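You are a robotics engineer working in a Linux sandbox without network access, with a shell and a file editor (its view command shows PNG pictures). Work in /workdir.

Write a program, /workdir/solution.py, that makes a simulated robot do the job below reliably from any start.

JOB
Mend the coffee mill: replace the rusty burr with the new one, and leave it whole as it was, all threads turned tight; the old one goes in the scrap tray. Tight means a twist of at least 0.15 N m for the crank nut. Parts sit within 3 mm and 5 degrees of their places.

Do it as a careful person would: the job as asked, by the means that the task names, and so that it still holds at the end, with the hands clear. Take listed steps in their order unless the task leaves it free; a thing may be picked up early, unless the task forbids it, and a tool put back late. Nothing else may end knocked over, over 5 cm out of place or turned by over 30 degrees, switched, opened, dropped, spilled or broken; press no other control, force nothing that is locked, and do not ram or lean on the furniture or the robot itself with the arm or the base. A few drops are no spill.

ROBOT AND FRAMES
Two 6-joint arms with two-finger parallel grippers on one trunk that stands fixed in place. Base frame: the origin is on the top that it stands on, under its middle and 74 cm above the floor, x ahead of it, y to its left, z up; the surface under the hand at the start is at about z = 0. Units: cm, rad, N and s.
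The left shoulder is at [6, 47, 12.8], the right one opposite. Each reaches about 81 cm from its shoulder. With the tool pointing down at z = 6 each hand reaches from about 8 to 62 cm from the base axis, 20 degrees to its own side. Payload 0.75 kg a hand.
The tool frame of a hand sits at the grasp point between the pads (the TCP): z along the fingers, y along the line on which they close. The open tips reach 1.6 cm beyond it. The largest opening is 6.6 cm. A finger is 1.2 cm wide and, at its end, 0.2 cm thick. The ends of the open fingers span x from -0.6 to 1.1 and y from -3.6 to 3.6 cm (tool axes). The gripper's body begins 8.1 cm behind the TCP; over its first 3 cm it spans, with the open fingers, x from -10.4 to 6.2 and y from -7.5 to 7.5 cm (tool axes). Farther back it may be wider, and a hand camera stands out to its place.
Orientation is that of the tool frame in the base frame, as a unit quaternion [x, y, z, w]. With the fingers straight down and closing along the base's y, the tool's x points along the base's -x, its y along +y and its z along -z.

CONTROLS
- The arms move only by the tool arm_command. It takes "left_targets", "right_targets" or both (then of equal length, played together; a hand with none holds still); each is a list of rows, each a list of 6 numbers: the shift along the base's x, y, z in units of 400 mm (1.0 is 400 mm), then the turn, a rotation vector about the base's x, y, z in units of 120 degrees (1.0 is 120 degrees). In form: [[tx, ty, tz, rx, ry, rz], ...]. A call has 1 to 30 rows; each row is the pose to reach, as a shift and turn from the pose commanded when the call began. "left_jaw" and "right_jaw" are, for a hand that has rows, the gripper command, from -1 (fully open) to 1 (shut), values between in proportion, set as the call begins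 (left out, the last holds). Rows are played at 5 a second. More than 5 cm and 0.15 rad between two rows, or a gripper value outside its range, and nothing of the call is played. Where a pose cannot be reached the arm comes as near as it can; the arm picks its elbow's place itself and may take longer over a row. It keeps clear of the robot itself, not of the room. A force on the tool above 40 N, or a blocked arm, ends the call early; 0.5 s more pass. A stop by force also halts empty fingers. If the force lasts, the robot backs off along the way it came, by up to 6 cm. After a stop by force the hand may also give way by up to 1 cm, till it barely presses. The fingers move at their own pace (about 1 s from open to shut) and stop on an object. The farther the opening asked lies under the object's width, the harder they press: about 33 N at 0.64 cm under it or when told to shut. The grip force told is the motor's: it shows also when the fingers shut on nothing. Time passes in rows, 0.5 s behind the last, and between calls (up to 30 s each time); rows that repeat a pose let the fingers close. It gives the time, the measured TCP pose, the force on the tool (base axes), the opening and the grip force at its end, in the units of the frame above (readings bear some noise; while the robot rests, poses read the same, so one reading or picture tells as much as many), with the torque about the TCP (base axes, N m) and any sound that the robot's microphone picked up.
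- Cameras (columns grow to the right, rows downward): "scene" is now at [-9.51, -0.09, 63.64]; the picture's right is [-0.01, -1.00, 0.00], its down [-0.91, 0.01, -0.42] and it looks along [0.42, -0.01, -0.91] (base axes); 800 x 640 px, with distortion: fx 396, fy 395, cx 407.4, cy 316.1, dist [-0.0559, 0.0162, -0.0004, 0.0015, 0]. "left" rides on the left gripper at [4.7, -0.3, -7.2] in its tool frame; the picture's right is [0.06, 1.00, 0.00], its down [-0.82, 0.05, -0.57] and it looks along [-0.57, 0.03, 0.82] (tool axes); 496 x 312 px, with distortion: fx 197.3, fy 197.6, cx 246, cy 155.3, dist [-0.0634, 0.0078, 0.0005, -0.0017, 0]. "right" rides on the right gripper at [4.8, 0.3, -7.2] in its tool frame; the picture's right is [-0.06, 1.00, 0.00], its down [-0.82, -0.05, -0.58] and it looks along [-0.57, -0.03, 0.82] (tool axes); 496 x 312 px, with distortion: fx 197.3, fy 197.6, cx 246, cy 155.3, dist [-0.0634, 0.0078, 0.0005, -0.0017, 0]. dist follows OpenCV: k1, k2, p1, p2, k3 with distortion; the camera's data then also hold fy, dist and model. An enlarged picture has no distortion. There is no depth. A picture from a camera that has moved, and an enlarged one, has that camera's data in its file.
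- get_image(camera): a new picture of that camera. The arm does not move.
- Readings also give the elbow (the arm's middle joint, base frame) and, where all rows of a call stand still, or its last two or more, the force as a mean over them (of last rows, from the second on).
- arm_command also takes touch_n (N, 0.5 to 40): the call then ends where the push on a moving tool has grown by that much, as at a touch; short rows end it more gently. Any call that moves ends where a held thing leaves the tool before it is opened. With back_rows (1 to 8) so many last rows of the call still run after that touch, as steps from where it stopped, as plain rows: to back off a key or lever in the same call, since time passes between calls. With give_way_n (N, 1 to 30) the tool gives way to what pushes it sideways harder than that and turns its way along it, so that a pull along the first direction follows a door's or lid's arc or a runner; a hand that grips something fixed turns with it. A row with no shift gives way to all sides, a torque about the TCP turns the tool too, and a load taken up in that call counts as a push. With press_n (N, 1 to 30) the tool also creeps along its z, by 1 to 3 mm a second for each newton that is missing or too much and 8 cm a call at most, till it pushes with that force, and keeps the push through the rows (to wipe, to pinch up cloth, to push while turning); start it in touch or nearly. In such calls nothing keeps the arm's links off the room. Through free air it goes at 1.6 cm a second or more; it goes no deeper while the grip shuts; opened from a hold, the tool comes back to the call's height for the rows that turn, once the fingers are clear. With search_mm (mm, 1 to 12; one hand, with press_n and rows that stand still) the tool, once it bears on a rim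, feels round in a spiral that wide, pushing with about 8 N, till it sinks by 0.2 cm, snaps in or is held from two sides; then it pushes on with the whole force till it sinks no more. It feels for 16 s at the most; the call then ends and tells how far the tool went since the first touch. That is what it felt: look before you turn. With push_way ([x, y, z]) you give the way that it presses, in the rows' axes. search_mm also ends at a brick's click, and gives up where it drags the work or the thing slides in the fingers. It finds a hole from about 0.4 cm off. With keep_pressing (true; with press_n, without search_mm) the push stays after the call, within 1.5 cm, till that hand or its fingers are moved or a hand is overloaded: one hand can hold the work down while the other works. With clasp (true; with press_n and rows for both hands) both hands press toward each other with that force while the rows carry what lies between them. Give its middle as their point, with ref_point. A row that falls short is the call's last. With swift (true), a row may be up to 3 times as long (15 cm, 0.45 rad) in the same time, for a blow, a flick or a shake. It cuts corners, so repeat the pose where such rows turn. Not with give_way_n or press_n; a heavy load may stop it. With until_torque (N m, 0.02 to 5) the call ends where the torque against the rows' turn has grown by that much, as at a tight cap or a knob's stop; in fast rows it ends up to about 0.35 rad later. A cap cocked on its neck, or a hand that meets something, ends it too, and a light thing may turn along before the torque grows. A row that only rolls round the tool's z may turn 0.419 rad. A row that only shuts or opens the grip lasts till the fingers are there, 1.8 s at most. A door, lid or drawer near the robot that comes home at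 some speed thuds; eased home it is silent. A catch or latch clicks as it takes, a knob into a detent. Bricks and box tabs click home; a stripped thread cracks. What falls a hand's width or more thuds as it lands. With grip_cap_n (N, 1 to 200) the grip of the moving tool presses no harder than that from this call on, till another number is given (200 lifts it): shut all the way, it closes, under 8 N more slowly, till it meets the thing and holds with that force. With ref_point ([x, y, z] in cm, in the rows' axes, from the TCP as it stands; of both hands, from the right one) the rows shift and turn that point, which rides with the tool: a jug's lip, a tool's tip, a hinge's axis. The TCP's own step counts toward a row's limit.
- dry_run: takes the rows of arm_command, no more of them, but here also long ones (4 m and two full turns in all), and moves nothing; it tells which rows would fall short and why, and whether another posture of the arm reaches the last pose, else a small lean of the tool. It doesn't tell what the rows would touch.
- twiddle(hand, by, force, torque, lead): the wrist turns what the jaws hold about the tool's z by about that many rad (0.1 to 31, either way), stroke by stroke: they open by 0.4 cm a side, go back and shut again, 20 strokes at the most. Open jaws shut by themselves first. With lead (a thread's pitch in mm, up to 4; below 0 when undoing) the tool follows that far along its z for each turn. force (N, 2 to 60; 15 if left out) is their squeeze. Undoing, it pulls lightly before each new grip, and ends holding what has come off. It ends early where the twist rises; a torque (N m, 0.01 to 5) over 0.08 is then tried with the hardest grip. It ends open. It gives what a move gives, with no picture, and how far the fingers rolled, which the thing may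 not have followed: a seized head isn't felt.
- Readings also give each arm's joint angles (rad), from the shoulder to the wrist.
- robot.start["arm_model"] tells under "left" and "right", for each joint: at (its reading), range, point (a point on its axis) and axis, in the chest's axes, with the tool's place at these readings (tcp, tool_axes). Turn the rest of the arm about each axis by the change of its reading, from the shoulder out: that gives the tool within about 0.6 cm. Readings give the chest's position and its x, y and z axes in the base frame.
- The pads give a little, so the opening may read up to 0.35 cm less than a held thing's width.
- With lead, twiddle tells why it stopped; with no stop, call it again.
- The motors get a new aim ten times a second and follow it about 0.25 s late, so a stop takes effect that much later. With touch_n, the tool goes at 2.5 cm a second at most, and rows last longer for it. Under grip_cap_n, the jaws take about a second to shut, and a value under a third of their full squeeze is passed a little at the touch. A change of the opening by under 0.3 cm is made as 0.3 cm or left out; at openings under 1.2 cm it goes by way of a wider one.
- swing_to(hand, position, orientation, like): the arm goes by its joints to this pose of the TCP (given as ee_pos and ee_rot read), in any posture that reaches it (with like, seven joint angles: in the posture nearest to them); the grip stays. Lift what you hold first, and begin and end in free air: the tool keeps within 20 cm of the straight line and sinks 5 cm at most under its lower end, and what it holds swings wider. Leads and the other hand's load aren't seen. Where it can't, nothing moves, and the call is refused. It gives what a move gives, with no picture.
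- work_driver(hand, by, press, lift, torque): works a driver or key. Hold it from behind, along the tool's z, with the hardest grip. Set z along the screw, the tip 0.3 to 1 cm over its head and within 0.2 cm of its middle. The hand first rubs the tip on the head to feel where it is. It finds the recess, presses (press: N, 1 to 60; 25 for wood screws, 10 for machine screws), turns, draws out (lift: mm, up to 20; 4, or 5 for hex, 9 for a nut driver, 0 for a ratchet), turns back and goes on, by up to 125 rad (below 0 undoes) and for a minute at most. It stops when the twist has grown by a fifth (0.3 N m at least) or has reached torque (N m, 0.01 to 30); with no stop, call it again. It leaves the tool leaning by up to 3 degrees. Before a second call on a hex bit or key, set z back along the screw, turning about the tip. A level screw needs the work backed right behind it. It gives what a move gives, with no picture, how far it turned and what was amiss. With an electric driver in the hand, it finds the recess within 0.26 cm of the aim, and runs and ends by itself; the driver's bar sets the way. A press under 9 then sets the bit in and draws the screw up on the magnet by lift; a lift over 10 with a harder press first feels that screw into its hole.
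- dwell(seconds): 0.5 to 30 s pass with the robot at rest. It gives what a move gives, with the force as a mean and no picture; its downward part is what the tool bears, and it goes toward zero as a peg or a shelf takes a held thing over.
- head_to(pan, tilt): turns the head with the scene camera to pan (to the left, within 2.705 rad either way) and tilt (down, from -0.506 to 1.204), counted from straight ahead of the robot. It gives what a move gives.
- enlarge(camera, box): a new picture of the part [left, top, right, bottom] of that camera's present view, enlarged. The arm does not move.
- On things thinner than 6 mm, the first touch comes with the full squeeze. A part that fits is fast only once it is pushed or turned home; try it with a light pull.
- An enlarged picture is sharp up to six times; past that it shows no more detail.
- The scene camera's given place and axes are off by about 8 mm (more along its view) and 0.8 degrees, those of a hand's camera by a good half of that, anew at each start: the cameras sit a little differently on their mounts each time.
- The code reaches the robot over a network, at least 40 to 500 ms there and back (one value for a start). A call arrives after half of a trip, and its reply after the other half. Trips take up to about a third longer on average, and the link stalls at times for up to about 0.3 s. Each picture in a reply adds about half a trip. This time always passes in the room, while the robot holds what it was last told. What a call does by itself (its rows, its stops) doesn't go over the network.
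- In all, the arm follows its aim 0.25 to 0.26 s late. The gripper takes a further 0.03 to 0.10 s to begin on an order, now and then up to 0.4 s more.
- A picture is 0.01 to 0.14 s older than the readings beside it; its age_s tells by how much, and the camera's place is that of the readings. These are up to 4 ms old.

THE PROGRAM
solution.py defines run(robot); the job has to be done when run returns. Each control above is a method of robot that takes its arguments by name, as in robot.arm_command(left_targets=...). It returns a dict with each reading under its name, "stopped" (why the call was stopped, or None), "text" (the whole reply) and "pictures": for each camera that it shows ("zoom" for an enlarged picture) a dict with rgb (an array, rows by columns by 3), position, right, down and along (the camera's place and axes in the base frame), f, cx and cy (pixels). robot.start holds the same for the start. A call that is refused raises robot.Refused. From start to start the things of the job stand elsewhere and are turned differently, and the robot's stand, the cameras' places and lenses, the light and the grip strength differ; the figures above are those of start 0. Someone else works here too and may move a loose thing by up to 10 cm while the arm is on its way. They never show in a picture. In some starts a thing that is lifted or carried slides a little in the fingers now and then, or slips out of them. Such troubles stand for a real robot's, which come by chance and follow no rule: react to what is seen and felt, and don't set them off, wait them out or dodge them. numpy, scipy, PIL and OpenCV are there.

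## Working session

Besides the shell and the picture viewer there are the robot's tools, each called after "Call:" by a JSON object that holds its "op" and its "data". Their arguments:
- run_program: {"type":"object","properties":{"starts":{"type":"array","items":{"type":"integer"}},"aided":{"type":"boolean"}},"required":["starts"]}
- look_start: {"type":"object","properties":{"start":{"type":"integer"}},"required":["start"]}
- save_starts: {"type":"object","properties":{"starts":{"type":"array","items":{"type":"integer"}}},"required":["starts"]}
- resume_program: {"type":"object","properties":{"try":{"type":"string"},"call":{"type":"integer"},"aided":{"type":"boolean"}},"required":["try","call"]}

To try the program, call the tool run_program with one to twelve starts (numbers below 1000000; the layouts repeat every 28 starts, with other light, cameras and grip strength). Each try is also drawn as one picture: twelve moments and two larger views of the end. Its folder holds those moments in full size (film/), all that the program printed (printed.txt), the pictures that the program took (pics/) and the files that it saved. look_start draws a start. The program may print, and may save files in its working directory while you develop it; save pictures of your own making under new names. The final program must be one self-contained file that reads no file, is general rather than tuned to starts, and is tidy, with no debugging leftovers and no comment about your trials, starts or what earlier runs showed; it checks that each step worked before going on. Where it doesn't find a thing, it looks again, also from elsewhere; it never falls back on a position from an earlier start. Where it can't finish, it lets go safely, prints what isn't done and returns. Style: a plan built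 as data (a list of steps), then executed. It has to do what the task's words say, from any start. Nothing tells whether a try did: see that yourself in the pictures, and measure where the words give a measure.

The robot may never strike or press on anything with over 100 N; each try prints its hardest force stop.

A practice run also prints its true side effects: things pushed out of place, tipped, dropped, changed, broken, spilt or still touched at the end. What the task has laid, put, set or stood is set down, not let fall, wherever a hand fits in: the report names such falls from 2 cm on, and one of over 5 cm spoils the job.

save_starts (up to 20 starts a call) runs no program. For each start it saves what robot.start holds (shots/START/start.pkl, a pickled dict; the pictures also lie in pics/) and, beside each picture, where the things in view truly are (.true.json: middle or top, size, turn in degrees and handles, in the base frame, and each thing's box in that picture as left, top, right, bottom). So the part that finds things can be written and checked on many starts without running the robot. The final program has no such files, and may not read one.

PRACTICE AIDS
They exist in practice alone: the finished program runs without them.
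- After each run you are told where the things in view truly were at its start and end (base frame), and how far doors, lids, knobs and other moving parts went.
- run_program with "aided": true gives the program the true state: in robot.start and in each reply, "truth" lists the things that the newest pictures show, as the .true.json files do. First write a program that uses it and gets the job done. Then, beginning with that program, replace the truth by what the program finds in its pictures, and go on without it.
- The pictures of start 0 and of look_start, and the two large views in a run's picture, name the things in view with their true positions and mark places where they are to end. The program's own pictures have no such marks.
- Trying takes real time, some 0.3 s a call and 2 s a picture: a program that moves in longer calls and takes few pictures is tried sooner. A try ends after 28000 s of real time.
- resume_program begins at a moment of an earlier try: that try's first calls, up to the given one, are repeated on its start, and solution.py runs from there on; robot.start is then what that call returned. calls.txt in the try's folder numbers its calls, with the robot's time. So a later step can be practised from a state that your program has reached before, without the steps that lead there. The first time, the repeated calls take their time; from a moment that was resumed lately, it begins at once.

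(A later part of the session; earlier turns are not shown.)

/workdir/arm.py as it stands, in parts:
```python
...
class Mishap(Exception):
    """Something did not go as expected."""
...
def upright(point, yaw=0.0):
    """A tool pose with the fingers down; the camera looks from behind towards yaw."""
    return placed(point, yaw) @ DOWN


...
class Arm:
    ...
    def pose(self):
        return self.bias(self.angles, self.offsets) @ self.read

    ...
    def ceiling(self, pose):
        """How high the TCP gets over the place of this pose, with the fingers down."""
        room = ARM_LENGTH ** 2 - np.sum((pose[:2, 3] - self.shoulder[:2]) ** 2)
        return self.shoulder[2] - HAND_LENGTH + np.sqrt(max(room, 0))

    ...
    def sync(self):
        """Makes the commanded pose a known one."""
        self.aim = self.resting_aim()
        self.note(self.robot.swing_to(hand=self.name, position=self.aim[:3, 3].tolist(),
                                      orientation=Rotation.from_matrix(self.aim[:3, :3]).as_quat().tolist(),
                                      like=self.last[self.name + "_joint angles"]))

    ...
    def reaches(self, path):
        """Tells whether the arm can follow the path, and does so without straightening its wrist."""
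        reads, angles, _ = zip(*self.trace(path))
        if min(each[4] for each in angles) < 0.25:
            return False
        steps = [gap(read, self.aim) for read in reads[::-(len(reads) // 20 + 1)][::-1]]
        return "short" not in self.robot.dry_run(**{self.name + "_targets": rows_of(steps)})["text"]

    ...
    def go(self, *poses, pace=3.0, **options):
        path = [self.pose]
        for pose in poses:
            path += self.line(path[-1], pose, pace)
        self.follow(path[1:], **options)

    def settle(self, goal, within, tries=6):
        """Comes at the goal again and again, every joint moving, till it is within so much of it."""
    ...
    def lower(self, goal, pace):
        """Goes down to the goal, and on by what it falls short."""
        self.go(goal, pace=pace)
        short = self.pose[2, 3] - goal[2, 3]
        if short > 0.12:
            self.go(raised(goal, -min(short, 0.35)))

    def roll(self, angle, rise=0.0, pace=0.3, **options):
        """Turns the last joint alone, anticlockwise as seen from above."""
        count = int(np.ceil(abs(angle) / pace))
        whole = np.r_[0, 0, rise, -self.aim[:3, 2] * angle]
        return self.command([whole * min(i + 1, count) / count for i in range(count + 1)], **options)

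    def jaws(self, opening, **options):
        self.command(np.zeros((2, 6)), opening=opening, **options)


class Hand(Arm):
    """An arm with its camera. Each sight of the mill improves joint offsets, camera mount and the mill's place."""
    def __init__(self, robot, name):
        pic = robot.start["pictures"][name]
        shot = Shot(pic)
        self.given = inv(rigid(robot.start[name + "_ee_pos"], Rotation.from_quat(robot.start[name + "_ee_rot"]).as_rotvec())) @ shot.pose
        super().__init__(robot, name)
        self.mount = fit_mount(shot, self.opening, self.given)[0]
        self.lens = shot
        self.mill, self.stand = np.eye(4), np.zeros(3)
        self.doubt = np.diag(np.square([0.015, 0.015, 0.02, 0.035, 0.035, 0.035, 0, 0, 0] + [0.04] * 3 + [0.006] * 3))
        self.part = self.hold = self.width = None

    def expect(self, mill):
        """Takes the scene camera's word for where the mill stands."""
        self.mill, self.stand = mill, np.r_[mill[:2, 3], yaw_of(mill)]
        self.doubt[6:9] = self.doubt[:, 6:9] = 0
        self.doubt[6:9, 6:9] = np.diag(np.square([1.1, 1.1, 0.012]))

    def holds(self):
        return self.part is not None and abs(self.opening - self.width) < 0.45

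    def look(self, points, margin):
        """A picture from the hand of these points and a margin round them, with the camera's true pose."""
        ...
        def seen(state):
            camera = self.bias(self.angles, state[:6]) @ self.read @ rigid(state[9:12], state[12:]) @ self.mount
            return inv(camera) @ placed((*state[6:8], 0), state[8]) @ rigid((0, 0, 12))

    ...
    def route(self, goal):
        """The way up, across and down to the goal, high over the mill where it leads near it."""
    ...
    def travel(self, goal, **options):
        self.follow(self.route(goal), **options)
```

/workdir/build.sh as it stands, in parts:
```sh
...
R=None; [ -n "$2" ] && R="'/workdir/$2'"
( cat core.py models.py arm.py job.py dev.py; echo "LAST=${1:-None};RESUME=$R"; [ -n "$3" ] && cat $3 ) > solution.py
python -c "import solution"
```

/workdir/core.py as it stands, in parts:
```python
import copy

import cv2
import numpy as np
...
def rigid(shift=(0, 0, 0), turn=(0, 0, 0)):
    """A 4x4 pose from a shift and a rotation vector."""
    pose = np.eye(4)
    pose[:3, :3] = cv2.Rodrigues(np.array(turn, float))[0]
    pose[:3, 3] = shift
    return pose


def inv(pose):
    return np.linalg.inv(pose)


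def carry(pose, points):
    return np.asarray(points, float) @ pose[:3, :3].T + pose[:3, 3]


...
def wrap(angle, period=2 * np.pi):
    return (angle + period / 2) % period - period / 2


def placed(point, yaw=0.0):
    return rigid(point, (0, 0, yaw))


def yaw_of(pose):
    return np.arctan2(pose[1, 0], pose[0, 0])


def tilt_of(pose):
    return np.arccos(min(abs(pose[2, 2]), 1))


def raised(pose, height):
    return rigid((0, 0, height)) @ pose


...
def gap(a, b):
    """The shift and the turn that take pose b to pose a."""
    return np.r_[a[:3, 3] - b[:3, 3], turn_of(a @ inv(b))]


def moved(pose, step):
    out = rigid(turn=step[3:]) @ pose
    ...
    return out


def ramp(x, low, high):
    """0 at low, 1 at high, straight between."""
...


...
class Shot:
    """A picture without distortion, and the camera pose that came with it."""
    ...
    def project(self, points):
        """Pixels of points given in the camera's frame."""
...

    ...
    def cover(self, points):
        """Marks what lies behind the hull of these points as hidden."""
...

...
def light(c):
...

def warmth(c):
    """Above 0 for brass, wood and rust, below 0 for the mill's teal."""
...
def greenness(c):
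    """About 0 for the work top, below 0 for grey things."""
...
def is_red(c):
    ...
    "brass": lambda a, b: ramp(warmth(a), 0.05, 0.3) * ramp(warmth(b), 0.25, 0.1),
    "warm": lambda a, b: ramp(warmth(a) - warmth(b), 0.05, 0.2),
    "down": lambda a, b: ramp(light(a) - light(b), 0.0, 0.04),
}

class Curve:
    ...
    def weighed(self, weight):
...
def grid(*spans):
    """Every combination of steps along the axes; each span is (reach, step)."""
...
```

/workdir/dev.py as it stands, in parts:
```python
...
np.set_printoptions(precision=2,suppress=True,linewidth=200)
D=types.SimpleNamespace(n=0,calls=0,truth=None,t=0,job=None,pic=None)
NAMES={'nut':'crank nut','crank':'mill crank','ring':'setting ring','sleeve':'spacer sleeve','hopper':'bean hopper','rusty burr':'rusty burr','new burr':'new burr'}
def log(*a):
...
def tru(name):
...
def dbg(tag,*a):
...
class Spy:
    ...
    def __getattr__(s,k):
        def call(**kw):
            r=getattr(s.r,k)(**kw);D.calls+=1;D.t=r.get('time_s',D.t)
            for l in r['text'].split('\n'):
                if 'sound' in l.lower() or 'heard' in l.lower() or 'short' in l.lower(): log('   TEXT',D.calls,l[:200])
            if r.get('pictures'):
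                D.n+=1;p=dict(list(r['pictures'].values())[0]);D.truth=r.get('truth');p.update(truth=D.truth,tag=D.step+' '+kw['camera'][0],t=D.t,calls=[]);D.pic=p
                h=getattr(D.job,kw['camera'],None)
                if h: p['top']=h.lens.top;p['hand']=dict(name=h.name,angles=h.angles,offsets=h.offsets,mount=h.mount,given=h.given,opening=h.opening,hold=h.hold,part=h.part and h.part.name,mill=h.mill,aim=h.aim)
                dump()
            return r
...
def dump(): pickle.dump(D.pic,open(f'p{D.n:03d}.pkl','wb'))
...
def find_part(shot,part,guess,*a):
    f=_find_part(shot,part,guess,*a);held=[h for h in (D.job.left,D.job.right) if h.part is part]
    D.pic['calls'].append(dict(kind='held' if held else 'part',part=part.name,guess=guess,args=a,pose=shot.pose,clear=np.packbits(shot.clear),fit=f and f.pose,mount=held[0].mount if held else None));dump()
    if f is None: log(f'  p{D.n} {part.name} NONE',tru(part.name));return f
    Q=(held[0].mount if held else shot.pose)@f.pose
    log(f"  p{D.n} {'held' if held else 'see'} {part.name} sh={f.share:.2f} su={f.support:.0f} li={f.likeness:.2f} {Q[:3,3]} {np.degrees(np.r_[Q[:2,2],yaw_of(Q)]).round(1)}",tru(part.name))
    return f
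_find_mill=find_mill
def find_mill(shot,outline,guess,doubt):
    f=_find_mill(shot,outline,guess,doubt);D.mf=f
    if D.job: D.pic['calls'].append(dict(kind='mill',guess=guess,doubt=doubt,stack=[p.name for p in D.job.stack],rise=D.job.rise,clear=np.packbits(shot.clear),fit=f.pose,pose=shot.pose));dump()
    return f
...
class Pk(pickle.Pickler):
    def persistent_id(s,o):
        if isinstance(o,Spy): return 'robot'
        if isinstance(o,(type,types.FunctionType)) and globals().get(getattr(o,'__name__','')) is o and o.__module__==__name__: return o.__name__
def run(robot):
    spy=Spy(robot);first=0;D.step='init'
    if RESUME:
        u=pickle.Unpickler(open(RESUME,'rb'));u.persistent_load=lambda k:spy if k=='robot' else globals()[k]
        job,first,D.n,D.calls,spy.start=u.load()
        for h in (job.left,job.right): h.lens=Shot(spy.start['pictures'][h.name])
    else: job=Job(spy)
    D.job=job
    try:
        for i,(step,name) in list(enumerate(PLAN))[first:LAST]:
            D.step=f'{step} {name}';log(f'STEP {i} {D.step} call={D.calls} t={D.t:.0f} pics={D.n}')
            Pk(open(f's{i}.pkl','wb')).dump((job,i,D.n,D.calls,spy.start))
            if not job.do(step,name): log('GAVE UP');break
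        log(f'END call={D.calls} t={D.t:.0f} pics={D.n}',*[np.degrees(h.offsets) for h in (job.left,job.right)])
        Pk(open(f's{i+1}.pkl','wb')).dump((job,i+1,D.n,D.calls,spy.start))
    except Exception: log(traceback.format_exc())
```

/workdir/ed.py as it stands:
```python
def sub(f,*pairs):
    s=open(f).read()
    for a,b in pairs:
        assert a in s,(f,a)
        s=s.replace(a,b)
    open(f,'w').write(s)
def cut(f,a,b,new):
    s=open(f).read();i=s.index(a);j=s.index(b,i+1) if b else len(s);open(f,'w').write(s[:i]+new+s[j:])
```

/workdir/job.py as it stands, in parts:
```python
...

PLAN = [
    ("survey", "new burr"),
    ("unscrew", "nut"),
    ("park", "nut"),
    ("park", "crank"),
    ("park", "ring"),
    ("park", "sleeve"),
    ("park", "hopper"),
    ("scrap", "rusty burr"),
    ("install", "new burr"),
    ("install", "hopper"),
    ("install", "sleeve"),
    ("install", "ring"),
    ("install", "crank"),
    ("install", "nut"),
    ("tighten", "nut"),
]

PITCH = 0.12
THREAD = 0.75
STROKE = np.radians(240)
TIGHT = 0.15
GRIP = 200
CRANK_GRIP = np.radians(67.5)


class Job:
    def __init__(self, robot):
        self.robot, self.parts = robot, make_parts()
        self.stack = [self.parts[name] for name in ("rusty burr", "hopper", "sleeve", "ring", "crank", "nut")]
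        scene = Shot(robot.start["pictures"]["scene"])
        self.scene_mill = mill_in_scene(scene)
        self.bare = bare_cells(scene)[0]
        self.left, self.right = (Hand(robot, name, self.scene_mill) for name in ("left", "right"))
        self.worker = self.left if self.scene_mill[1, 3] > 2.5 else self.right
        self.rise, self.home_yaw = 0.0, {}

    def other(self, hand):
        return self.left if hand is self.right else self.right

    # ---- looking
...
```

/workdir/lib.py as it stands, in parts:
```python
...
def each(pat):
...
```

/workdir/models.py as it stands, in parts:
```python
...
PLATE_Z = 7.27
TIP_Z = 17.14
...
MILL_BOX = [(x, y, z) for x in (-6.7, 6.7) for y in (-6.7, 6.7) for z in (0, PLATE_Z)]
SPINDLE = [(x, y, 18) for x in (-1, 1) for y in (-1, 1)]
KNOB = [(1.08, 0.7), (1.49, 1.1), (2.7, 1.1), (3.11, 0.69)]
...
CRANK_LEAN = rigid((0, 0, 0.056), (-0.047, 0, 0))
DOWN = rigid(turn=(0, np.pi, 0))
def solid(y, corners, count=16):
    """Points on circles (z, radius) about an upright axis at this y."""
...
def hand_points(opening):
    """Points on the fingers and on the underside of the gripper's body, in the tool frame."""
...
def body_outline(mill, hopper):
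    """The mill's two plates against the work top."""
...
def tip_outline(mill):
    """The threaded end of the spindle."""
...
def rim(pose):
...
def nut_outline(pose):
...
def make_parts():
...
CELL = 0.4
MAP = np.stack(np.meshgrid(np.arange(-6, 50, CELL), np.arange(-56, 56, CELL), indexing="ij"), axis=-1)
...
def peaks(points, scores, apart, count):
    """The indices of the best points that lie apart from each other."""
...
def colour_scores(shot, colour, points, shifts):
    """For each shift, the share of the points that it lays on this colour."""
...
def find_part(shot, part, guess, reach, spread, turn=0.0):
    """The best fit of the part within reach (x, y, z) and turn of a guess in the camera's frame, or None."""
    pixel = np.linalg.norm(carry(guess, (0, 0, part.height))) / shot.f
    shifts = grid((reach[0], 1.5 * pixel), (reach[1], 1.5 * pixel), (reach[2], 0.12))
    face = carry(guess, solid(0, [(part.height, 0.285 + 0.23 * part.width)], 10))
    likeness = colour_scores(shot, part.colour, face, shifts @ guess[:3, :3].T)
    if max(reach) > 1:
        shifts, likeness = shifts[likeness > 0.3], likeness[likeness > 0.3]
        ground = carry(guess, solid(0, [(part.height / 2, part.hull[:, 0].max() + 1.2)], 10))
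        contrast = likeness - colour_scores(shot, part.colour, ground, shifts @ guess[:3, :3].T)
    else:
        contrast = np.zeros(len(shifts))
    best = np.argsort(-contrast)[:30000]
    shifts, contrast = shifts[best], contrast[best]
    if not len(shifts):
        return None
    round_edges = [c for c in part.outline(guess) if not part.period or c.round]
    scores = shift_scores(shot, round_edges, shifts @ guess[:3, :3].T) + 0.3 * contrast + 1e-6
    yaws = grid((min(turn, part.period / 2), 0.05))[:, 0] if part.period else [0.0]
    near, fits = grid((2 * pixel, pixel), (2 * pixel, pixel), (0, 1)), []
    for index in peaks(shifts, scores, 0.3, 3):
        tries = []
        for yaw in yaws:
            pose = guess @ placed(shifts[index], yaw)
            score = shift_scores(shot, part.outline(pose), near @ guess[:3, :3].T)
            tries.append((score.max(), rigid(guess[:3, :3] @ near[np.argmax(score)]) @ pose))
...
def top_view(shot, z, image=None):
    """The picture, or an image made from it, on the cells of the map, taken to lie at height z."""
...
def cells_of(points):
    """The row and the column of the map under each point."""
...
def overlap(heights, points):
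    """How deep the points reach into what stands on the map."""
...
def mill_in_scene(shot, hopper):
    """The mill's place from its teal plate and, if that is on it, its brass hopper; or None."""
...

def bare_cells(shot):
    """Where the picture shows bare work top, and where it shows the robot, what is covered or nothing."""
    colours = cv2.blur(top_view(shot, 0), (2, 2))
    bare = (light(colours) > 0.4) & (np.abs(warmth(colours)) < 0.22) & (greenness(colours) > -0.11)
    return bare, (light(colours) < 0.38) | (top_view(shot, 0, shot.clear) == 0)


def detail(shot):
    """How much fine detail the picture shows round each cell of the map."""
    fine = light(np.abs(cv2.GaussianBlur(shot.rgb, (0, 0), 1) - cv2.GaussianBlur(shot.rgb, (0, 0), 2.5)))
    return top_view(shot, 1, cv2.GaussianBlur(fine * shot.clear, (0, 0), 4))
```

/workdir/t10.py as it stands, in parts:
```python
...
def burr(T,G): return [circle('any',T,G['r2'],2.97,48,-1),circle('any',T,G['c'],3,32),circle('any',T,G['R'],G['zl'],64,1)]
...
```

```bash
cd /workdir && python - <<'E'
from ed import *
sub('core.py',('''    "warm": lambda a, b: ramp(warmth(a) - warmth(b), 0.05, 0.2),
    "down": lambda a, b: ramp(light(a) - light(b), 0.0, 0.04),
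''','''    "warm": lambda a, b: np.maximum(ramp(warmth(a) - warmth(b), 0.05, 0.2), is_red(b) - is_red(a)),
'''))
sub('models.py',('SPINDLE = [(x, y, 18) for x in (-1, 1) for y in (-1, 1)]','SPINDLE = [(x, y, z) for x in (-1, 1) for y in (-1, 1) for z in (PLATE_Z, 18)]'),
('''    likeness = colour_scores(shot, part.colour, face, shifts @ guess[:3, :3].T)
    if max(reach) > 1:
        shifts, likeness = shifts[likeness > 0.3], likeness[likeness > 0.3]
        ground = carry(guess, solid(0, [(part.height / 2, part.hull[:, 0].max() + 1.2)], 10))
        contrast = likeness - colour_scores(shot, part.colour, ground, shifts @ guess[:3, :3].T)
    else:
        contrast = np.zeros(len(shifts))
    best = np.argsort(-contrast)[:30000]
    shifts, contrast = shifts[best], contrast[best]
''','''    likeness = colour_scores(shot, part.colour, face, shifts @ guess[:3, :3].T)
    if max(reach) > 1:
        shifts, likeness = shifts[likeness > 0.3], likeness[likeness > 0.3]
        ground = carry(guess, solid(0, [(part.height / 2, part.hull[:, 0].max() + 1.2)], 10))
        likeness -= colour_scores(shot, part.colour, ground, shifts @ guess[:3, :3].T)
    best = np.argsort(-likeness)[:30000]
    shifts, likeness = shifts[best], likeness[best]
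'''),('+ 0.3 * contrast + 1e-6','+ (0.3 if max(reach) > 1 else 0.05) * likeness'))
cut('models.py','def bare_cells(','def detail(','''def bare_cells(shot, covered, dark):
    """Where the picture shows bare work top; the answers for covered and for dark cells are given."""
    colours = cv2.blur(top_view(shot, 0), (2, 2))
    bare = (np.abs(warmth(colours)) < 0.22) & (greenness(colours) > -0.11)
    bare = np.where(top_view(shot, 0, shot.clear) == 0, covered, np.where(light(colours) < 0.4, dark, bare))
    return cv2.medianBlur(np.uint8(bare), 3) > 0


def widened(image, radius):
    size = 2 * round(radius / CELL) + 1
    return cv2.dilate(np.float32(image), cv2.getStructuringElement(cv2.MORPH_ELLIPSE, (size, size)))


''')
sub('arm.py',('self.part = self.hold = self.width = None','self.part = self.hold = self.width = self.lay = None'))
cut('job.py','PLAN = [',None,'''PLAN = [
    ("survey", "new burr"),
    ("unscrew", "nut"),
    ("park", "nut"),
    ("park", "crank"),
    ("park", "ring"),
    ("park", "sleeve"),
    ("park", "hopper"),
    ("scrap", "rusty burr"),
    ("install", "new burr"),
    ("install", "hopper"),
    ("install", "sleeve"),
    ("install", "ring"),
    ("install", "crank"),
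    ("install", "nut"),
    ("tighten", "nut"),
    ("finish", "rusty burr"),
]

PITCH = 0.12
THREAD = 0.75
STROKE = np.radians(240)
TIGHT = 0.15
CRANK_GRIP = np.radians(67.5)
CRANK_DRAG = np.radians(1.5)
TURNS = np.radians([0, 45, -45, 90, -90, 135, -135, 180])

# A way to grip or to put down: lay is how the tool will be turned when the part is put down again.
Option = namedtuple("Option", "cost tool width lay")


def backed(tool, distance):
    return tool @ rigid((0, 0, -distance))


def top_tool(part, place, yaw, tilt=0.0):
    """The tool's pose for gripping a part that stands at this place."""
    return placed(place[:3, 3] + (0, 0, part.grip - 1), yaw) @ rigid(turn=(0, tilt, 0)) @ DOWN @ rigid((-0.15, 0, -1))


def top_grips(hand, part, place):
    """The ways to grip a part that stands at this place, the plain ones first; the others lean the tool."""
    if part.crank:
        yaws = [(yaw_of(place) + way * hand.side * CRANK_GRIP, 1 + way) for way in (-1, 1)]
    else:
        step = np.pi / 3 if part.name == "hopper" else np.pi / 6
        first = yaw_of(place) if part.period else 0
        yaws = [(yaw, 0.5 * abs(yaw)) for yaw in wrap(first + np.arange(0, 6.2, step))]
    return [Option(cost + 9 * abs(tilt), top_tool(part, place, yaw, tilt), part.width, rigid(turn=(0, tilt, 0)) @ DOWN if tilt else DOWN)
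            for tilt in (0, 0.4, -0.4, -0.7) for yaw, cost in yaws]


def righting_grips(part):
    """The ways to grip a fallen part with the tool leaning one way, to put it down leaning the other."""
    _, about_y, y, z, width = part.fall
    axis = part.place[:3, 2]
    lean, heading = np.arccos(axis[2]), np.arctan2(axis[1], axis[0])
    if about_y == 180:
        ways = [(0, yaw_of(part.place) + turn, (0, 0, 0), (roll, 0, 0)) for turn in (np.pi / 2, -np.pi / 2) for roll in (0.84, -0.84)]
    else:
        swings = [(heading + turn, 0, 0.6, -0.88) for turn in (TURNS if axis[2] < -0.8 else [0])] + [(heading + np.pi, 1, -0.85, 0.6)]
        ways = [(cost + 3 * (1 - share), yaw, (0, share * first, 0), (0, np.clip(last, share * first - lean, share * first + lean), 0))
                for yaw, cost, first, last in swings for share in (1, 0.65, 0.3)]
    point = carry(part.place, (0, y, z))
    return [Option(cost + 0.1 * abs(wrap(yaw)), placed(point, yaw) @ rigid(turn=first) @ DOWN @ rigid((-0.3, 0, -0.85)),
                   width, rigid(turn=last) @ DOWN) for cost, yaw, first, last in ways]


class Bench:
    """The hands, the mill and its parts, and the ways of finding where they are."""

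    def __init__(self, robot):
        self.robot, self.parts = robot, make_parts()
        self.stack = [self.parts[name] for name in ("rusty burr", "hopper", "sleeve", "ring", "crank", "nut")]
        self.hands = Hand(robot, "left"), Hand(robot, "right")
        self.worker, self.scene_mill, self.first_scene, self.rise = self.hands[1], np.eye(4), None, 0.0

    def other(self, hand):
        return self.hands[hand is self.hands[0]]

    def nearer(self, point):
        return self.hands[int(point[1] < 2.5)]

    def on_mill(self, name):
        return self.parts[name] in self.stack

    def rest(self, *hands):
        """Takes empty hands out of the way."""
        for hand in hands:
            goal = upright((24, 33 * hand.side, 27))
            if np.linalg.norm(gap(hand.pose, goal)[:3]) > 3:
                hand.travel(goal)

    # ---- the scene

    def scene(self, box=None):
        if box is None:
            return Shot(self.robot.get_image(camera="scene")["pictures"]["scene"])
        return Shot(self.robot.enlarge(camera="scene", box=box)["pictures"]["zoom"], self.first_scene.top)

    def aligned(self, shot, hand):
        """A scene picture, shifted so that the mill stands in it where this hand has seen it."""
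        shot = copy.copy(shot)
        shot.pose, shot.clear = rigid(hand.mill[:3, 3] - self.scene_mill[:3, 3]) @ shot.pose, shot.clear.copy()
        return shot

    def scene_tile(self, point, reach):
        """An enlarged scene picture of the work top round a point."""
        whole = self.first_scene
        uv = whole.project(carry(inv(whole.pose), grid((reach, reach), (reach, reach), (0, 1)) + point))
        box = np.clip(np.r_[uv.min(axis=0), uv.max(axis=0)].round(), 0, np.tile(whole.size, 2))
        return self.aligned(self.scene(box.tolist()), self.worker)

    def seek(self, find, what):
        """Finds something in a scene picture without the hands in it, turning the head where need be."""
        self.rest(*self.hands)
        pan, tilt = self.robot.start["head pan, tilt"]
        found = find(self.scene())
        for turn in (0.35, -0.35):
            if found is None:
                self.robot.head_to(pan=pan + turn, tilt=tilt)
                found = find(self.scene())
                self.robot.head_to(pan=pan, tilt=tilt)
        if found is None:
            raise Mishap(f"the {what} is not to be seen")
        return found

    def seek_mill(self):
        """Tells the hands where the scene camera sees the mill, if that is a new place."""
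        mill = self.seek(lambda shot: mill_in_scene(shot, self.on_mill("hopper")), "mill")
        dbg("scene mill", mill[:3, 3], np.degrees(yaw_of(mill)))
        if np.linalg.norm(gap(mill, self.scene_mill) * (1, 1, 1, 0, 0, 10)) > 1.5:
            for hand in self.hands:
                hand.expect(rigid(hand.mill[:3, 3] - self.scene_mill[:3, 3]) @ mill)
            self.scene_mill, self.worker = mill, self.nearer(mill[:2, 3])

    def solids(self, hand, skip):
        """Points round each thing whose place is known, but for one part."""
        solids = [carry(hand.mill, MILL_BOX), carry(hand.mill, SPINDLE)]
        for part in self.parts.values():
            place = hand.mill @ placed((0, 0, part.seat), part.home_yaw or 0) if part in self.stack else part.place
            if part is not skip and place is not None:
                solids.append(carry(place, part.hull))
        return solids

    def masked(self, shot, solids, margin):
        for points in solids:
            wider = points[:, None] + grid((margin, margin), (margin, margin), (0, 1))
            shot.cover(carry(inv(shot.pose), wider.reshape(-1, 3)))
        return shot

    def relief(self, hand, skip, fresh=False):
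        """How high things stand on each cell of the map, but for one part. What is not bare is taken for a tray."""
        solids = self.solids(hand, skip)
        first = self.masked(self.aligned(self.first_scene, hand), solids, 0.6)
        bare = bare_cells(first, True, False)
        if fresh:
            bare = bare_cells(self.masked(self.aligned(self.scene(), hand), solids, 0.6), bare, bare)
        rims = 1.6 + widened(is_red(top_view(first, 1.0)) * top_view(first, 1.0, first.clear), 1.0)
        heights = np.float32(np.where(bare, 0, np.where(distance_transform_edt(~bare) * CELL < 2.2, rims, 0.4)))
        for points in sorted(solids, key=lambda points: points[:, 2].max()):
            cv2.fillConvexPoly(heights, cv2.convexHull(np.column_stack(cells_of(points)[::-1])), points[:, 2].max())
        return heights

    def choose(self, hand, part, options):
        """The cheapest option that keeps the hand clear of things and is in its reach, or None."""
        heights = widened(self.relief(hand, part), 0.4)
        costs = [each.cost + 4 * overlap(heights, carry(each.tool, hand_points(each.width + 1.6))) for each in options]
        for index in np.argsort(costs)[:20]:
            tool = options[index].tool
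            if hand.reaches([*hand.route(backed(tool, 5.5)), backed(tool, 2.5), backed(tool, -0.7)]):
                dbg("choose", hand.name, tool[:3, 3], np.degrees([hand.yaw(tool), tilt_of(tool)]), options[index].cost, costs[index], min(costs))
                return options[index]
        dbg("choose none", hand.name)
        return None

    # ---- the mill

    def mill_outline(self, mill):
        curves = body_outline(mill, self.on_mill("hopper"))
        if self.on_mill("hopper"):
            curves += [c.weighed(0.4) for c in rim(mill @ rigid((0, 0, PLATE_Z)))]
        if not self.on_mill("nut"):
            curves += tip_outline(mill)
        elif self.rise == 0:
            curves += nut_outline(mill @ rigid((0, 0, self.parts["nut"].seat)))[:3]
        return curves

    def glance(self, hand, margin=1.0):
        """Looks at the mill from where the hand is; gives the picture if the mill is in it."""
        shot = hand.look(carry(hand.mill, MILL_BOX + SPINDLE), margin)
        if hand.part:
            shot.cover(carry(inv(hand.mount) @ hand.hold, hand.part.hull))
        return shot if hand.sight(shot, self.mill_outline) or hand.sight(shot, self.mill_outline, shifted=True) else None

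    def sight(self, hand, margin=1.0):
        shot = self.glance(hand, margin) or self.glance(hand, margin + 4)
        if shot is None:
            raise Mishap("the mill is not where it was")
        return shot

    def view_mill(self, hand, yaw, height, **options):
        """Goes over the mill and looks at it, once more if it has been moved."""
        self.rest(self.other(hand))
        for _ in range(3):
            was = hand.mill
            hand.travel(hand.mill @ upright((0, 0, height), yaw) @ rigid((1.5, 0, 0)), **options)
            shot = self.sight(hand)
            if np.linalg.norm(gap(hand.mill, was)[:2]) < 1.5:
                break
        return shot

    def inspect(self, hand, part, shot, play=0.25):
        """The part's pose in the mill's frame, from this picture of the mill or else from other sides."""
        low = part.seat + self.rise * (part.name == "nut") - play
        high = TIP_Z if part.tumbled else low + 2 * play
        lean = 0.05 if part.crank else 0.01
        for yaw in (None, -hand.side * 0.8, hand.side * 0.5):
            if yaw is not None:
                shot = self.view_mill(hand, yaw, 23)
            guess = inv(shot.pose) @ hand.mill @ placed((0, 0, (low + high) / 2), part.home_yaw or 0)
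            fit = find_part(shot, part, guess, (0.1, 0.1, (high - low) / 2), [0.05, 0.05, 0.3, lean, lean, 0.1], np.pi)
            if fit and fit.share > (0.5 if part.tumbled else 0.4):
                part.tumbled = False
                return inv(hand.mill) @ shot.pose @ fit.pose
        part.tumbled = True
        self.search(part)
        self.stack.remove(part)
        raise Mishap(f"the {part.name} is not on the spindle")

    # ---- loose parts

    def spot(self, shot, hand, part, point, reach, decoys=()):
        """The best fit of a loose part within reach of a point, with its place; or None."""
        fits = find_loose(self.masked(shot, [*self.solids(hand, part), *decoys], 0.1), part, point, reach)
        if not fits or fits[0].score < 0.55:
            return None
        fits[0].place = shot.pose @ fits[0].pose
        return fits[0]

    def see(self, hand, part, reach):
        """Looks with the hand round the part's place, and corrects that; tells whether the part was seen."""
        middle = part.middle()
        fit = self.spot(hand.look(carry(part.place, part.hull), reach), hand, part, middle, reach + 2.3 * part.crank + part.tumbled)
        if fit:
            part.place, part.fall = fit.place, fit.fall
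        return fit is not None

    def new_things(self, part, decoys):
        """Up to three points of the top where something lies that was not there at first."""
        first = self.aligned(self.first_scene, self.worker)
        now = self.masked(self.aligned(self.scene(), self.worker), [*self.solids(self.worker, part), *decoys], 0.8)
        gain = detail(now) - 1.3 * detail(first) - 0.004
        cells = np.insert(MAP.reshape(-1, 2), 2, 0, axis=1)
        dbg("new", [(*cells[i, :2].round(), round(float(gain.ravel()[i]), 4)) for i in peaks(cells, gain.ravel(), 6, 5)])
        return cells[peaks(cells, gain.ravel(), 6, 3)]

    def search(self, part, decoys=()):
        """Looks for a part where something new lies, then all over the top, then with the hands round the mill."""
        def from_above(point, reach):
            return self.spot(self.scene_tile(point, reach + 2), self.worker, part, point, reach, decoys)

        def from_hand(hand):
            point = hand.mill[:3, 3] + (7, 8 * hand.side, 0)
            hand.travel(upright(point + (-3, 6 * hand.side, 21), -hand.side * 0.6))
            fit = self.spot(hand.look(np.array([point]), 15), hand, part, point, 14, decoys)
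            self.rest(hand)
            return fit

        self.rest(*self.hands)
        for looks in ((from_above(point, 5) for point in self.new_things(part, decoys)),
                      (from_above((24, y, 0), 18) for y in (-34, 0, 34)),
                      (from_hand(hand) for hand in self.hands)):
            fit = max(filter(None, looks), key=lambda fit: fit.score, default=None)
            if fit:
                part.place, part.fall = fit.place, fit.fall
                return
        raise Mishap(f"the {part.name} is not to be seen")

    def locate(self, hand, part):
        """Brings the open hand over a loose part and finds how it lies; tells whether it is in reach."""
        decoys = []
        for _ in range(6):
            if part.place is None:
                self.search(part, decoys)
            middle = part.middle()
            place = placed(middle) if part.fall else placed(part.place[:3, 3] * (1, 1, 0), yaw_of(part.place))
            over = self.choose(hand, part, top_grips(hand, part, raised(place, 2 * part.tumbled)))
            if over is None:
                return False
            self.rest(self.other(hand))
            hand.travel(backed(over.tool, 5.5), opening=6.6 if part.tumbled else part.width + 1.6)
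            if self.see(hand, part, 3):
                if np.linalg.norm(part.middle() - middle) < 1.5:
                    return True
                continue
            hand.go(raised(hand.pose, np.clip(hand.ceiling(hand.pose) - hand.pose[2, 3] - 1, 0, 8)))
            if not self.see(hand, part, 13):
                decoys += [carry(part.place, part.hull)] * part.tumbled
                part.place, part.tumbled = None, True
        raise Mishap(f"the {part.name} is not to be found")


class Handler(Bench):
    """Takes parts, puts them down and threads them on the spindle."""

    def check_hold(self, hand):
        """Finds how the part sits in the fingers; tells whether that could be seen."""
        part = hand.part
        if not hand.holds():
            raise Mishap(f"the {part.name} is not in the fingers")
        if hand.lay is not DOWN:
            return False
        shot = hand.look(carry(hand.pose @ hand.hold, part.hull), 0.6)
        for reach, lean in (((0.5, 0.5, 0.36), 0.025), ((0.9, 0.3, 0.84), 0.1)):
            fit = find_part(shot, part, inv(hand.mount) @ hand.hold, reach, [0.3, 0.3, 0.2, lean, lean, 0.1], 8 * lean)
            if fit and fit.share > 0.4:
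                hand.hold = hand.mount @ fit.pose
                return True
        return False

    def grip(self, hand, part, option):
        """Comes at a part along the fingers and takes hold."""
        hand.go(backed(option.tool, 2), opening=min(option.width + 1.6, 6.6))
        hand.settle(backed(option.tool, 2), 0.12)
        hand.lower(option.tool, 0.7)
        dbg("at", hand, option.tool)
        before, part.tumbled = hand.pose, True
        if np.linalg.norm(gap(option.tool, before)[:3]) > 0.6:
            raise Mishap(f"the fingers do not get round the {part.name}")
        hand.jaws(0, grip_cap_n=200)
        dbg("shut", hand)
        if abs(hand.opening - option.width) > (0.7 if part.fall else 0.3):
            raise Mishap(f"the fingers missed the {part.name}")
        place = part.place if part.period or part.fall else placed(part.place[:3, 3], hand.yaw(before))
        hand.part, hand.hold, hand.width, hand.lay = part, inv(before) @ place, hand.opening, option.lay
        hand.hold[1, 3] *= bool(part.fall)
        part.place, part.fall, part.tumbled = None, None, False

    def let_go(self, hand):
        hand.jaws(min(hand.width + 1.6, 6.6))
        hand.part = None

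    def grip_on_spindle(self, hand, part, seat):
        """Takes hold of a part that was seen at this pose in the mill's frame; gives the tool's pose."""
        z = max(seat[2, 3] - 0.35, part.seat + self.rise * (part.name == "nut"))
        part.place, part.fall = hand.mill @ placed((0, 0, z), yaw_of(seat)), None
        yaw = yaw_of(part.place) - hand.side * CRANK_GRIP if part.crank else wrap(yaw_of(part.place), part.period) if part.period else 0
        tool = top_tool(part, part.place, yaw)
        self.grip(hand, part, Option(0, tool, part.width, DOWN))
        self.stack.remove(part)
        return tool

    def take_off(self, hand, part):
        """Lifts the uppermost part off the spindle."""
        shot = self.view_mill(hand, -hand.side * CRANK_GRIP * part.crank, 22.5, opening=part.width + 1.6)
        seat = self.inspect(hand, part, shot)
        if part.home_yaw is None:
            part.home_yaw = yaw_of(seat)
        tool = self.grip_on_spindle(hand, part, seat)
        hand.go(raised(tool, TIP_Z + 1.8 + part.grip - tool[2, 3]), pace=0.9)
        self.check_hold(hand)
        if part.name == "nut" and not self.glance(hand):
            hand.go(tool, pace=0.3)
            self.let_go(hand)
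            self.stack.append(part)
            self.rise -= 0.2
            raise Mishap("the nut is still on its thread")

    def aim_anew(self, hand, part, option):
        """The same grip of a fallen part, shifted by what the leaning hand sees."""
        hand.travel(backed(option.tool, 5.5), opening=6.6)
        place, fall = part.place, part.fall
        if self.see(hand, part, 1.5) and part.fall == fall and place[:3, 2] @ part.place[:3, 2] > 0.9:
            shift = carry(part.place, (0, *fall[2:4])) - carry(place, (0, *fall[2:4]))
            dbg("anew", shift)
            if np.linalg.norm(shift) < 1.2:
                part.place = rigid(shift) @ place
                return option._replace(tool=rigid(shift) @ option.tool)
        part.place, part.fall = place, fall
        return option

    def pick(self, hand, part):
        """Picks a part up, first standing it up in the open if need be; tells whether it was in reach."""
        if part in self.stack:
            if hand is not self.worker and hand.ceiling(hand.mill) < 24.5:
                return False
            self.take_off(hand, part)
            return True
        for _ in range(6):
            if not self.locate(hand, part):
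                return False
            option = self.choose(hand, part, righting_grips(part) if part.fall else top_grips(hand, part, part.place))
            if option is None:
                return False
            if part.fall:
                option = self.aim_anew(hand, part, option)
            elif np.linalg.norm(gap(backed(option.tool, 5.5), hand.pose)[3:]) > 0.3:
                hand.travel(backed(option.tool, 5.5))
                self.see(hand, part, 1.5)
                option = min(top_grips(hand, part, part.place), key=lambda each: np.linalg.norm(gap(each.tool, option.tool)[3:]))
            self.grip(hand, part, option)
            hand.go(raised(hand.pose, 3), pace=1.0)
            if self.check_hold(hand):
                return True
            self.put_aside(hand)
        raise Mishap(f"the {part.name} does not come to sit well in the fingers")

    def take(self, hand, part):
        """Gets a part into this hand, passed on by the other one if it is out of reach."""
        other = self.other(hand)
        if self.pick(hand, part):
            return
        if self.pick(other, part):
            self.put_aside(other, shared=True)
            part.place = rigid(hand.mill[:3, 3] - other.mill[:3, 3]) @ part.place
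            self.rest(other)
            if self.pick(hand, part):
                return
        raise Mishap(f"the {part.name} is out of reach")

    def resting_tool(self, hand):
        """The tool's pose, at no yaw, that rests the held part on a level top at the origin."""
        attitude = hand.lay @ hand.hold
        if attitude[2, 2] > 0.97:
            attitude = placed((0, 0, 0), yaw_of(attitude))
        tool = attitude @ inv(hand.hold)
        hull = carry(attitude, hand.part.hull)
        lowest = min(hull[:, 2].min(), carry(tool, hand_points(hand.width + 1.6))[:, 2].min())
        return rigid(-np.r_[hull.mean(axis=0)[:2], lowest]) @ tool

    def put_aside(self, hand, shared=False):
        """Puts the held part down where it has room, near the mill; shared: within reach of both hands."""
        heights = self.relief(hand, hand.part, fresh=True)
        margins = [(widened(heights, margin), weight) for margin, weight in ((0.8, 12), (1.6, 3), (2.8, 0.6))]
        cells = np.insert(MAP[::2, ::2].reshape(-1, 2), 2, 0, axis=1)
        away = np.linalg.norm(cells - hand.mill[:3, 3], axis=1)
        cost = away + 3 * np.maximum(14.5 - away, 0) + 12 * (np.abs(cells[:, 1]) < 10) * (not shared)
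        fit = (np.linalg.norm(cells, axis=1) > 14) & (cells[:, 0] > 5)
        for arm in self.hands if shared else [hand]:
            reach = np.linalg.norm(cells[:, :2] - arm.shoulder[:2], axis=1)
            cost += 3 * np.maximum(reach - 52, 0) + 2 * np.maximum(24 - reach, 0)
            fit &= reach < 55.5
        cells, cost, options = cells[fit], cost[fit], []
        for turn in TURNS:
            tool = placed((0, 0, 0), turn) @ self.resting_tool(hand)
            hull = carry(tool @ hand.hold, hand.part.hull[::2])
            points = np.vstack([hull * (1, 1, 0), (0, 0, 0), carry(tool, hand_points(hand.width + 1.6))])
            total = cost + sum(weight * overlap(wide, cells[:, None] + points) for wide, weight in margins)
            total += (4 if hand.lay is DOWN else 0.5) * abs(turn)
            options += [Option(total[i], rigid(cells[i]) @ tool, hand.width, None) for i in peaks(cells, 1 / total, 5, 2)]
        self.set_down(hand, options)

    def set_down(self, hand, options):
        """Lowers the held part to the best of these places, lets go and looks whether it stands there."""
        part, option = hand.part, self.choose(hand, hand.part, options)
        if option is None:
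            raise Mishap(f"there is no room for the {part.name}")
        place = option.tool @ hand.hold
        hand.travel(raised(option.tool, 2.5))
        sure = self.check_hold(hand)
        goal = place @ inv(hand.hold)
        hand.go(raised(goal, 0.8), pace=1.0, rest=False)
        hand.go(raised(goal, -0.3), pace=0.3)
        dbg("down", hand, goal)
        self.let_go(hand)
        part.place, part.tumbled, hand.trim = place, not sure, hand.trim * sure
        hand.go(raised(goal, 5.5), pace=1.5)
        if sure and not self.see(hand, part, 2):
            part.tumbled = True

    def thread_on(self, hand):
        """Lowers the held part over the spindle, down to its seat."""
        part, yaw = hand.part, yaw_of(DOWN @ hand.hold)
        if part.period and part.home_yaw is not None:
            yaw += wrap(part.home_yaw + CRANK_DRAG * part.crank - yaw, part.period)
        lean = CRANK_LEAN if part.crank else np.eye(4)
        seat = part.seat + THREAD * (part.name == "nut")

        def over(z):
            return hand.mill @ placed((0, 0, z), yaw) @ inv(hand.hold @ lean)

        hand.travel(over(TIP_Z + 2.2) @ rigid((0, 8 * hand.side, 0) if part.name == "hopper" else (-2.2, 0, 0)))
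        if not self.check_hold(hand) or hand.hold[2, 2] > -0.97:
            raise Mishap(f"the {part.name} sits badly in the fingers")
        self.sight(hand)
        hand.go(over(TIP_Z + 2.2), over(TIP_Z + 0.7))
        for _ in range(3):
            goal = over(TIP_Z + 0.7)
            hand.settle(goal, 0.05)
            self.check_hold(hand)
            if np.linalg.norm(gap(over(TIP_Z + 0.7), goal)[:2]) < 0.06:
                break
        dbg("over", hand, over(TIP_Z + 0.7))
        for depth in (0.8, 1.2):
            hand.go(over(TIP_Z - depth), pace=0.25)
            self.check_hold(hand)
            foot = inv(hand.mill) @ hand.pose @ hand.hold @ lean
            dbg("in", hand, over(TIP_Z - depth))
            dbg("foot", foot[:3, 3], np.degrees(foot[:2, 2]))
            if foot[2, 3] < max(TIP_Z - 0.55, seat + 0.2):
                break
        else:
            raise Mishap(f"the {part.name} does not go over the spindle")
        if part.name != "nut":
            hand.go(over(seat - 0.25), pace=0.5)
            dbg("seat", hand, over(seat))
        self.let_go(hand)
        self.stack.append(part)

    def check_seat(self, hand, part):
        """Sees that the part sits at its height on the spindle, and turns it to how it stood before."""
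        for _ in range(4):
            if np.linalg.norm(gap(hand.pose, hand.mill)[:2]) < 2.5:
                hand.go(raised(hand.pose, 21.5 - hand.pose[2, 3]), pace=2.0)
                shot = self.sight(hand)
            else:
                shot = self.view_mill(hand, -hand.side * CRANK_GRIP * part.crank, 22.5)
            seat, wrong = self.inspect(hand, part, shot, 0.6), 0.0
            if part.period and part.home_yaw is not None:
                wrong = wrap(yaw_of(seat) - part.home_yaw - CRANK_DRAG * part.crank, part.period)
            dbg("sits", seat[2, 3] - part.seat, np.degrees(wrong))
            if seat[2, 3] < part.seat + 0.35 and abs(wrong) < 0.035:
                return
            tool = self.grip_on_spindle(hand, part, seat)
            tool[2, 3] = part.seat + part.grip
            hand.go(tool @ rigid(turn=(0, 0, wrong)), pace=0.4)
            self.let_go(hand)
            self.stack.append(part)
        raise Mishap(f"the {part.name} does not sit well")

    def recover(self):
        """After a mishap: gets the hands into free air, puts down what they hold, and looks for the mill anew."""
        for hand in self.hands:
            hand.trim = np.zeros(6)
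            hand.sync()
            part, at_spindle = hand.part, np.linalg.norm(gap(hand.pose, hand.mill)[:2]) < 2.5
            if part and not hand.holds():
                hand.part, part.tumbled = None, True
                if at_spindle:
                    self.stack.append(part)
                    self.rise -= 0.1 * (part.name == "nut")
            if not hand.part:
                hand.jaws(min(max(hand.opening + 1, 3.4), 6.6))
            if at_spindle:
                hand.go(raised(hand.pose, max(0, TIP_Z + 1.8 + (part.grip if part else 2) - hand.pose[2, 3])), pace=0.9)
        for hand in self.hands:
            if hand.part:
                self.put_aside(hand)
        self.seek_mill()


class Job(Handler):
    """The steps of the plan. Each can be begun again after a mishap."""

    def survey(self, burr):
        """Each hand looks at the mill from several sides; then the new burr is found."""
        self.seek_mill()
        self.first_scene = self.scene()
        helper, crank = self.other(self.worker), self.parts["crank"]
        for yaw in (1.5, 0.5):
            helper.travel(helper.mill @ upright((0, 7 * helper.side, 23), -helper.side * yaw))
            self.sight(helper, 5)
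        for yaw, height in ((0, 25), (0, 22), (1.5, 23)):
            shot = self.view_mill(self.worker, -self.worker.side * yaw, height)
        crank.home_yaw = yaw_of(self.inspect(self.worker, crank, shot))
        self.search(burr)
        if not self.locate(self.nearer(burr.middle()), burr):
            raise Mishap("the new burr is out of reach")

    def nut_height(self, hand, nut, shot):
        """How far over its seat the nut is seen to be."""
        height = self.inspect(hand, nut, shot)[2, 3] - nut.seat
        dbg("nut", height, self.rise)
        return height

    def stroke(self, hand, nut, way, **options):
        """Takes hold of the nut and turns it that way (1 undoes); tells whether it ran free to the end."""
        yaw = -hand.side * np.radians(40) - way * STROKE / 2
        if np.linalg.norm(hand.pose[:3, 3] - carry(hand.mill, (0, 0, nut.seat + nut.grip))) > 2:
            shot = self.view_mill(hand, yaw, 22, opening=4.2)
        else:
            hand.roll(yaw - hand.yaw(hand.pose), pace=0.4)
            shot = self.sight(hand)
        self.rise += 0.3 * (self.nut_height(hand, nut, shot) - self.rise)
        goal = upright(carry(hand.mill, (0, 0, nut.seat + self.rise + nut.grip)), yaw)
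        if np.linalg.norm(gap(goal, hand.pose)[:3]) > 1:
            hand.go(raised(goal, 2), goal, pace=1.0)
        hand.settle(goal, 0.1)
        self.clasp(hand, nut, 20)
        free = hand.roll(way * STROKE, rise=0.08 if way > 0 else -0.25, **options)
        dbg("turned", hand)
        hand.jaws(4.2)
        self.rise += way * PITCH * STROKE / (2 * np.pi) * free
        return free

    def clasp(self, hand, nut, force):
        hand.jaws(0, grip_cap_n=force)
        dbg("shut", hand)
        if abs(hand.opening - nut.width) > 0.3:
            raise Mishap("the fingers missed the nut")

    def pull_tight(self, hand, nut):
        """Creeps on with the hardest grip; gives the twist reached beyond the wrist's friction."""
        def creep():
            hand.roll(-0.04)
            return hand.last[hand.name + "_torque"][2]

        hand.roll(-hand.side * np.radians(10) - hand.yaw(hand.pose), pace=0.4)
        hand.settle(upright(carry(hand.mill, (0, 0, nut.seat + nut.grip)), hand.yaw(hand.pose)), 0.1)
        friction = np.mean([creep() for _ in range(6)][2:])
        self.clasp(hand, nut, 200)
        readings, best = [friction], 0.0
        for _ in range(24):
            readings.append(creep())
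            twist = np.mean(readings[-2:]) - friction
            best = max(best, twist)
            if best > 1.7 * TIGHT or (best > 1.3 * TIGHT and twist < best - 0.08):
                break
        dbg("twist", friction, best, np.array(readings), hand.opening)
        hand.jaws(4.2)
        return best

    def unscrew(self, nut):
        for _ in range(18):
            if nut not in self.stack or self.rise >= THREAD + 0.07:
                self.rise = THREAD
                return
            self.stroke(self.worker, nut, 1)
        raise Mishap("the nut does not come up")

    def park(self, part):
        if part.name == "nut" and self.rise < THREAD:
            self.unscrew(part)
        self.take(self.worker, part)
        self.put_aside(self.worker)

    def scrap(self, part):
        """Stands the part in the scrap tray, until it is seen there."""
        for _ in range(4):
            middle = self.seek(tray_in_scene, "scrap tray")
            hand = self.nearer(middle)
            if part not in self.stack and self.locate(hand, part):
                if np.linalg.norm((part.middle() - middle - hand.mill[:3, 3] + self.scene_mill[:3, 3])[:2]) < 3:
                    return
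            self.take(hand, part)
            middle = middle + hand.mill[:3, 3] - self.scene_mill[:3, 3]
            self.set_down(hand, [Option(abs(turn), placed(middle, turn) @ self.resting_tool(hand), hand.width, None) for turn in TURNS])
        raise Mishap(f"the {part.name} is not in the scrap tray")

    def install(self, part):
        if part not in self.stack:
            self.take(self.worker, part)
            self.thread_on(self.worker)
        if part.name == "nut":
            self.rise = THREAD
            self.nut_height(self.worker, part, self.view_mill(self.worker, 0, 22))
        else:
            self.check_seat(self.worker, part)

    def tighten(self, nut):
        hand = self.worker
        if nut not in self.stack:
            self.install(nut)
        for _ in range(20):
            free = self.stroke(hand, nut, -1, pace=0.2, until_torque=0.17)
            if (not free or self.rise < -0.15) and self.pull_tight(hand, nut) > 1.3 * TIGHT:
                break
        else:
            raise Mishap("the nut does not come tight")
        hand.go(raised(hand.pose, 3))
        if self.nut_height(hand, nut, self.sight(hand)) > 0.3:
            raise Mishap("the nut binds before it is down")

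    def finish(self, burr):
        """Sees that the old burr is still in the tray, and takes the hands away."""
        self.scrap(burr)
        self.rest(*self.hands)

    def attempt(self, *actions):
        """Tells whether the actions went through without a mishap."""
        try:
            for action in actions:
                action()
            return True
        except (Mishap, self.robot.Refused) as mishap:
            print("mishap:", mishap)
            dbg("MISHAP", mishap)
            return False

    def do(self, step, name):
        def action():
            getattr(self, step)(self.parts[name])

        return self.attempt(action) or any(self.attempt(self.recover, action) for _ in range(6))

    def give_up(self):
        """Puts down what is held, by touch if it finds no better way, and takes the hands away."""
        self.attempt(self.recover)
        for hand in self.hands:
            if hand.part:
                self.attempt(lambda: hand.go(raised(hand.pose, 1.7 - hand.pose[2, 3]), pace=0.5, touch_n=12))
                self.attempt(lambda: self.let_go(hand))
            self.attempt(lambda: self.rest(hand))


def run(robot):
    job = Job(robot)
    for index, (step, name) in enumerate(PLAN):
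        if not job.do(step, name):
            job.give_up()
            print("not done:", "; ".join(f"{step} ({name})" for step, name in PLAN[index:]))
            return
    print("done")
''')
sub('core.py',('import copy\n','import copy\nfrom collections import namedtuple\n'))
sub('dev.py',("h=getattr(D.job,kw['camera'],None)","h=D.job and dict(left=D.job.hands[0],right=D.job.hands[1]).get(kw['camera'])"),
("(D.job.left,D.job.right)","D.job.hands"),("(job.left,job.right)","job.hands"),
(" li={f.likeness:.2f}",""),
("    if f is None: log(f'  p{D.n} {part.name} NONE'","    if D.loose: return f\n    if f is None: log(f'  p{D.n} {part.name} NONE'"),
("job=None,pic=None)","job=None,pic=None,loose=False)"),
("_find_mill=find_mill",'''_find_loose=find_loose
def find_loose(shot,part,point,reach):
    D.loose=True;F=_find_loose(shot,part,point,reach);D.loose=False
    D.pic['calls'].append(dict(kind='loose',part=part.name,point=point,reach=reach,tumbled=part.tumbled,pose=shot.pose,clear=np.packbits(shot.clear),fit=F[0].pose if F else None,fall=F[0].fall if F else None));dump()
    if not F: log(f'  p{D.n} {D.pic["tag"][-1]} loose {part.name} NONE',tru(part.name));return F
    f=F[0];Q=shot.pose@f.pose;G=[g for g in F if g.fall!=f.fall]
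    log(f"  p{D.n} {D.pic['tag'][-1]} loose {part.name} r{reach:.0f} sh={f.share:.2f} sc={f.score:.2f}",f"next={G[0].score:.2f}" if G else '',f.fall[:2] if f.fall else 'up',Q[:3,3],f"y{np.degrees(yaw_of(Q)):.0f}",tru(part.name))
    return F
_find_mill=find_mill'''),
("if D.job: D.pic['calls']","if D.job and D.pic: D.pic['calls']"),
("if isinstance(o,Spy): return 'robot'","if isinstance(o,Spy): return 'robot'\n        if o is DOWN: return 'DOWN'"),
("log('GAVE UP');break","log('GAVE UP');job.give_up();break"))
E
./build.sh 16 && python -m pyflakes solution.py 2>/dev/null | head
```

```text
(no output)
```

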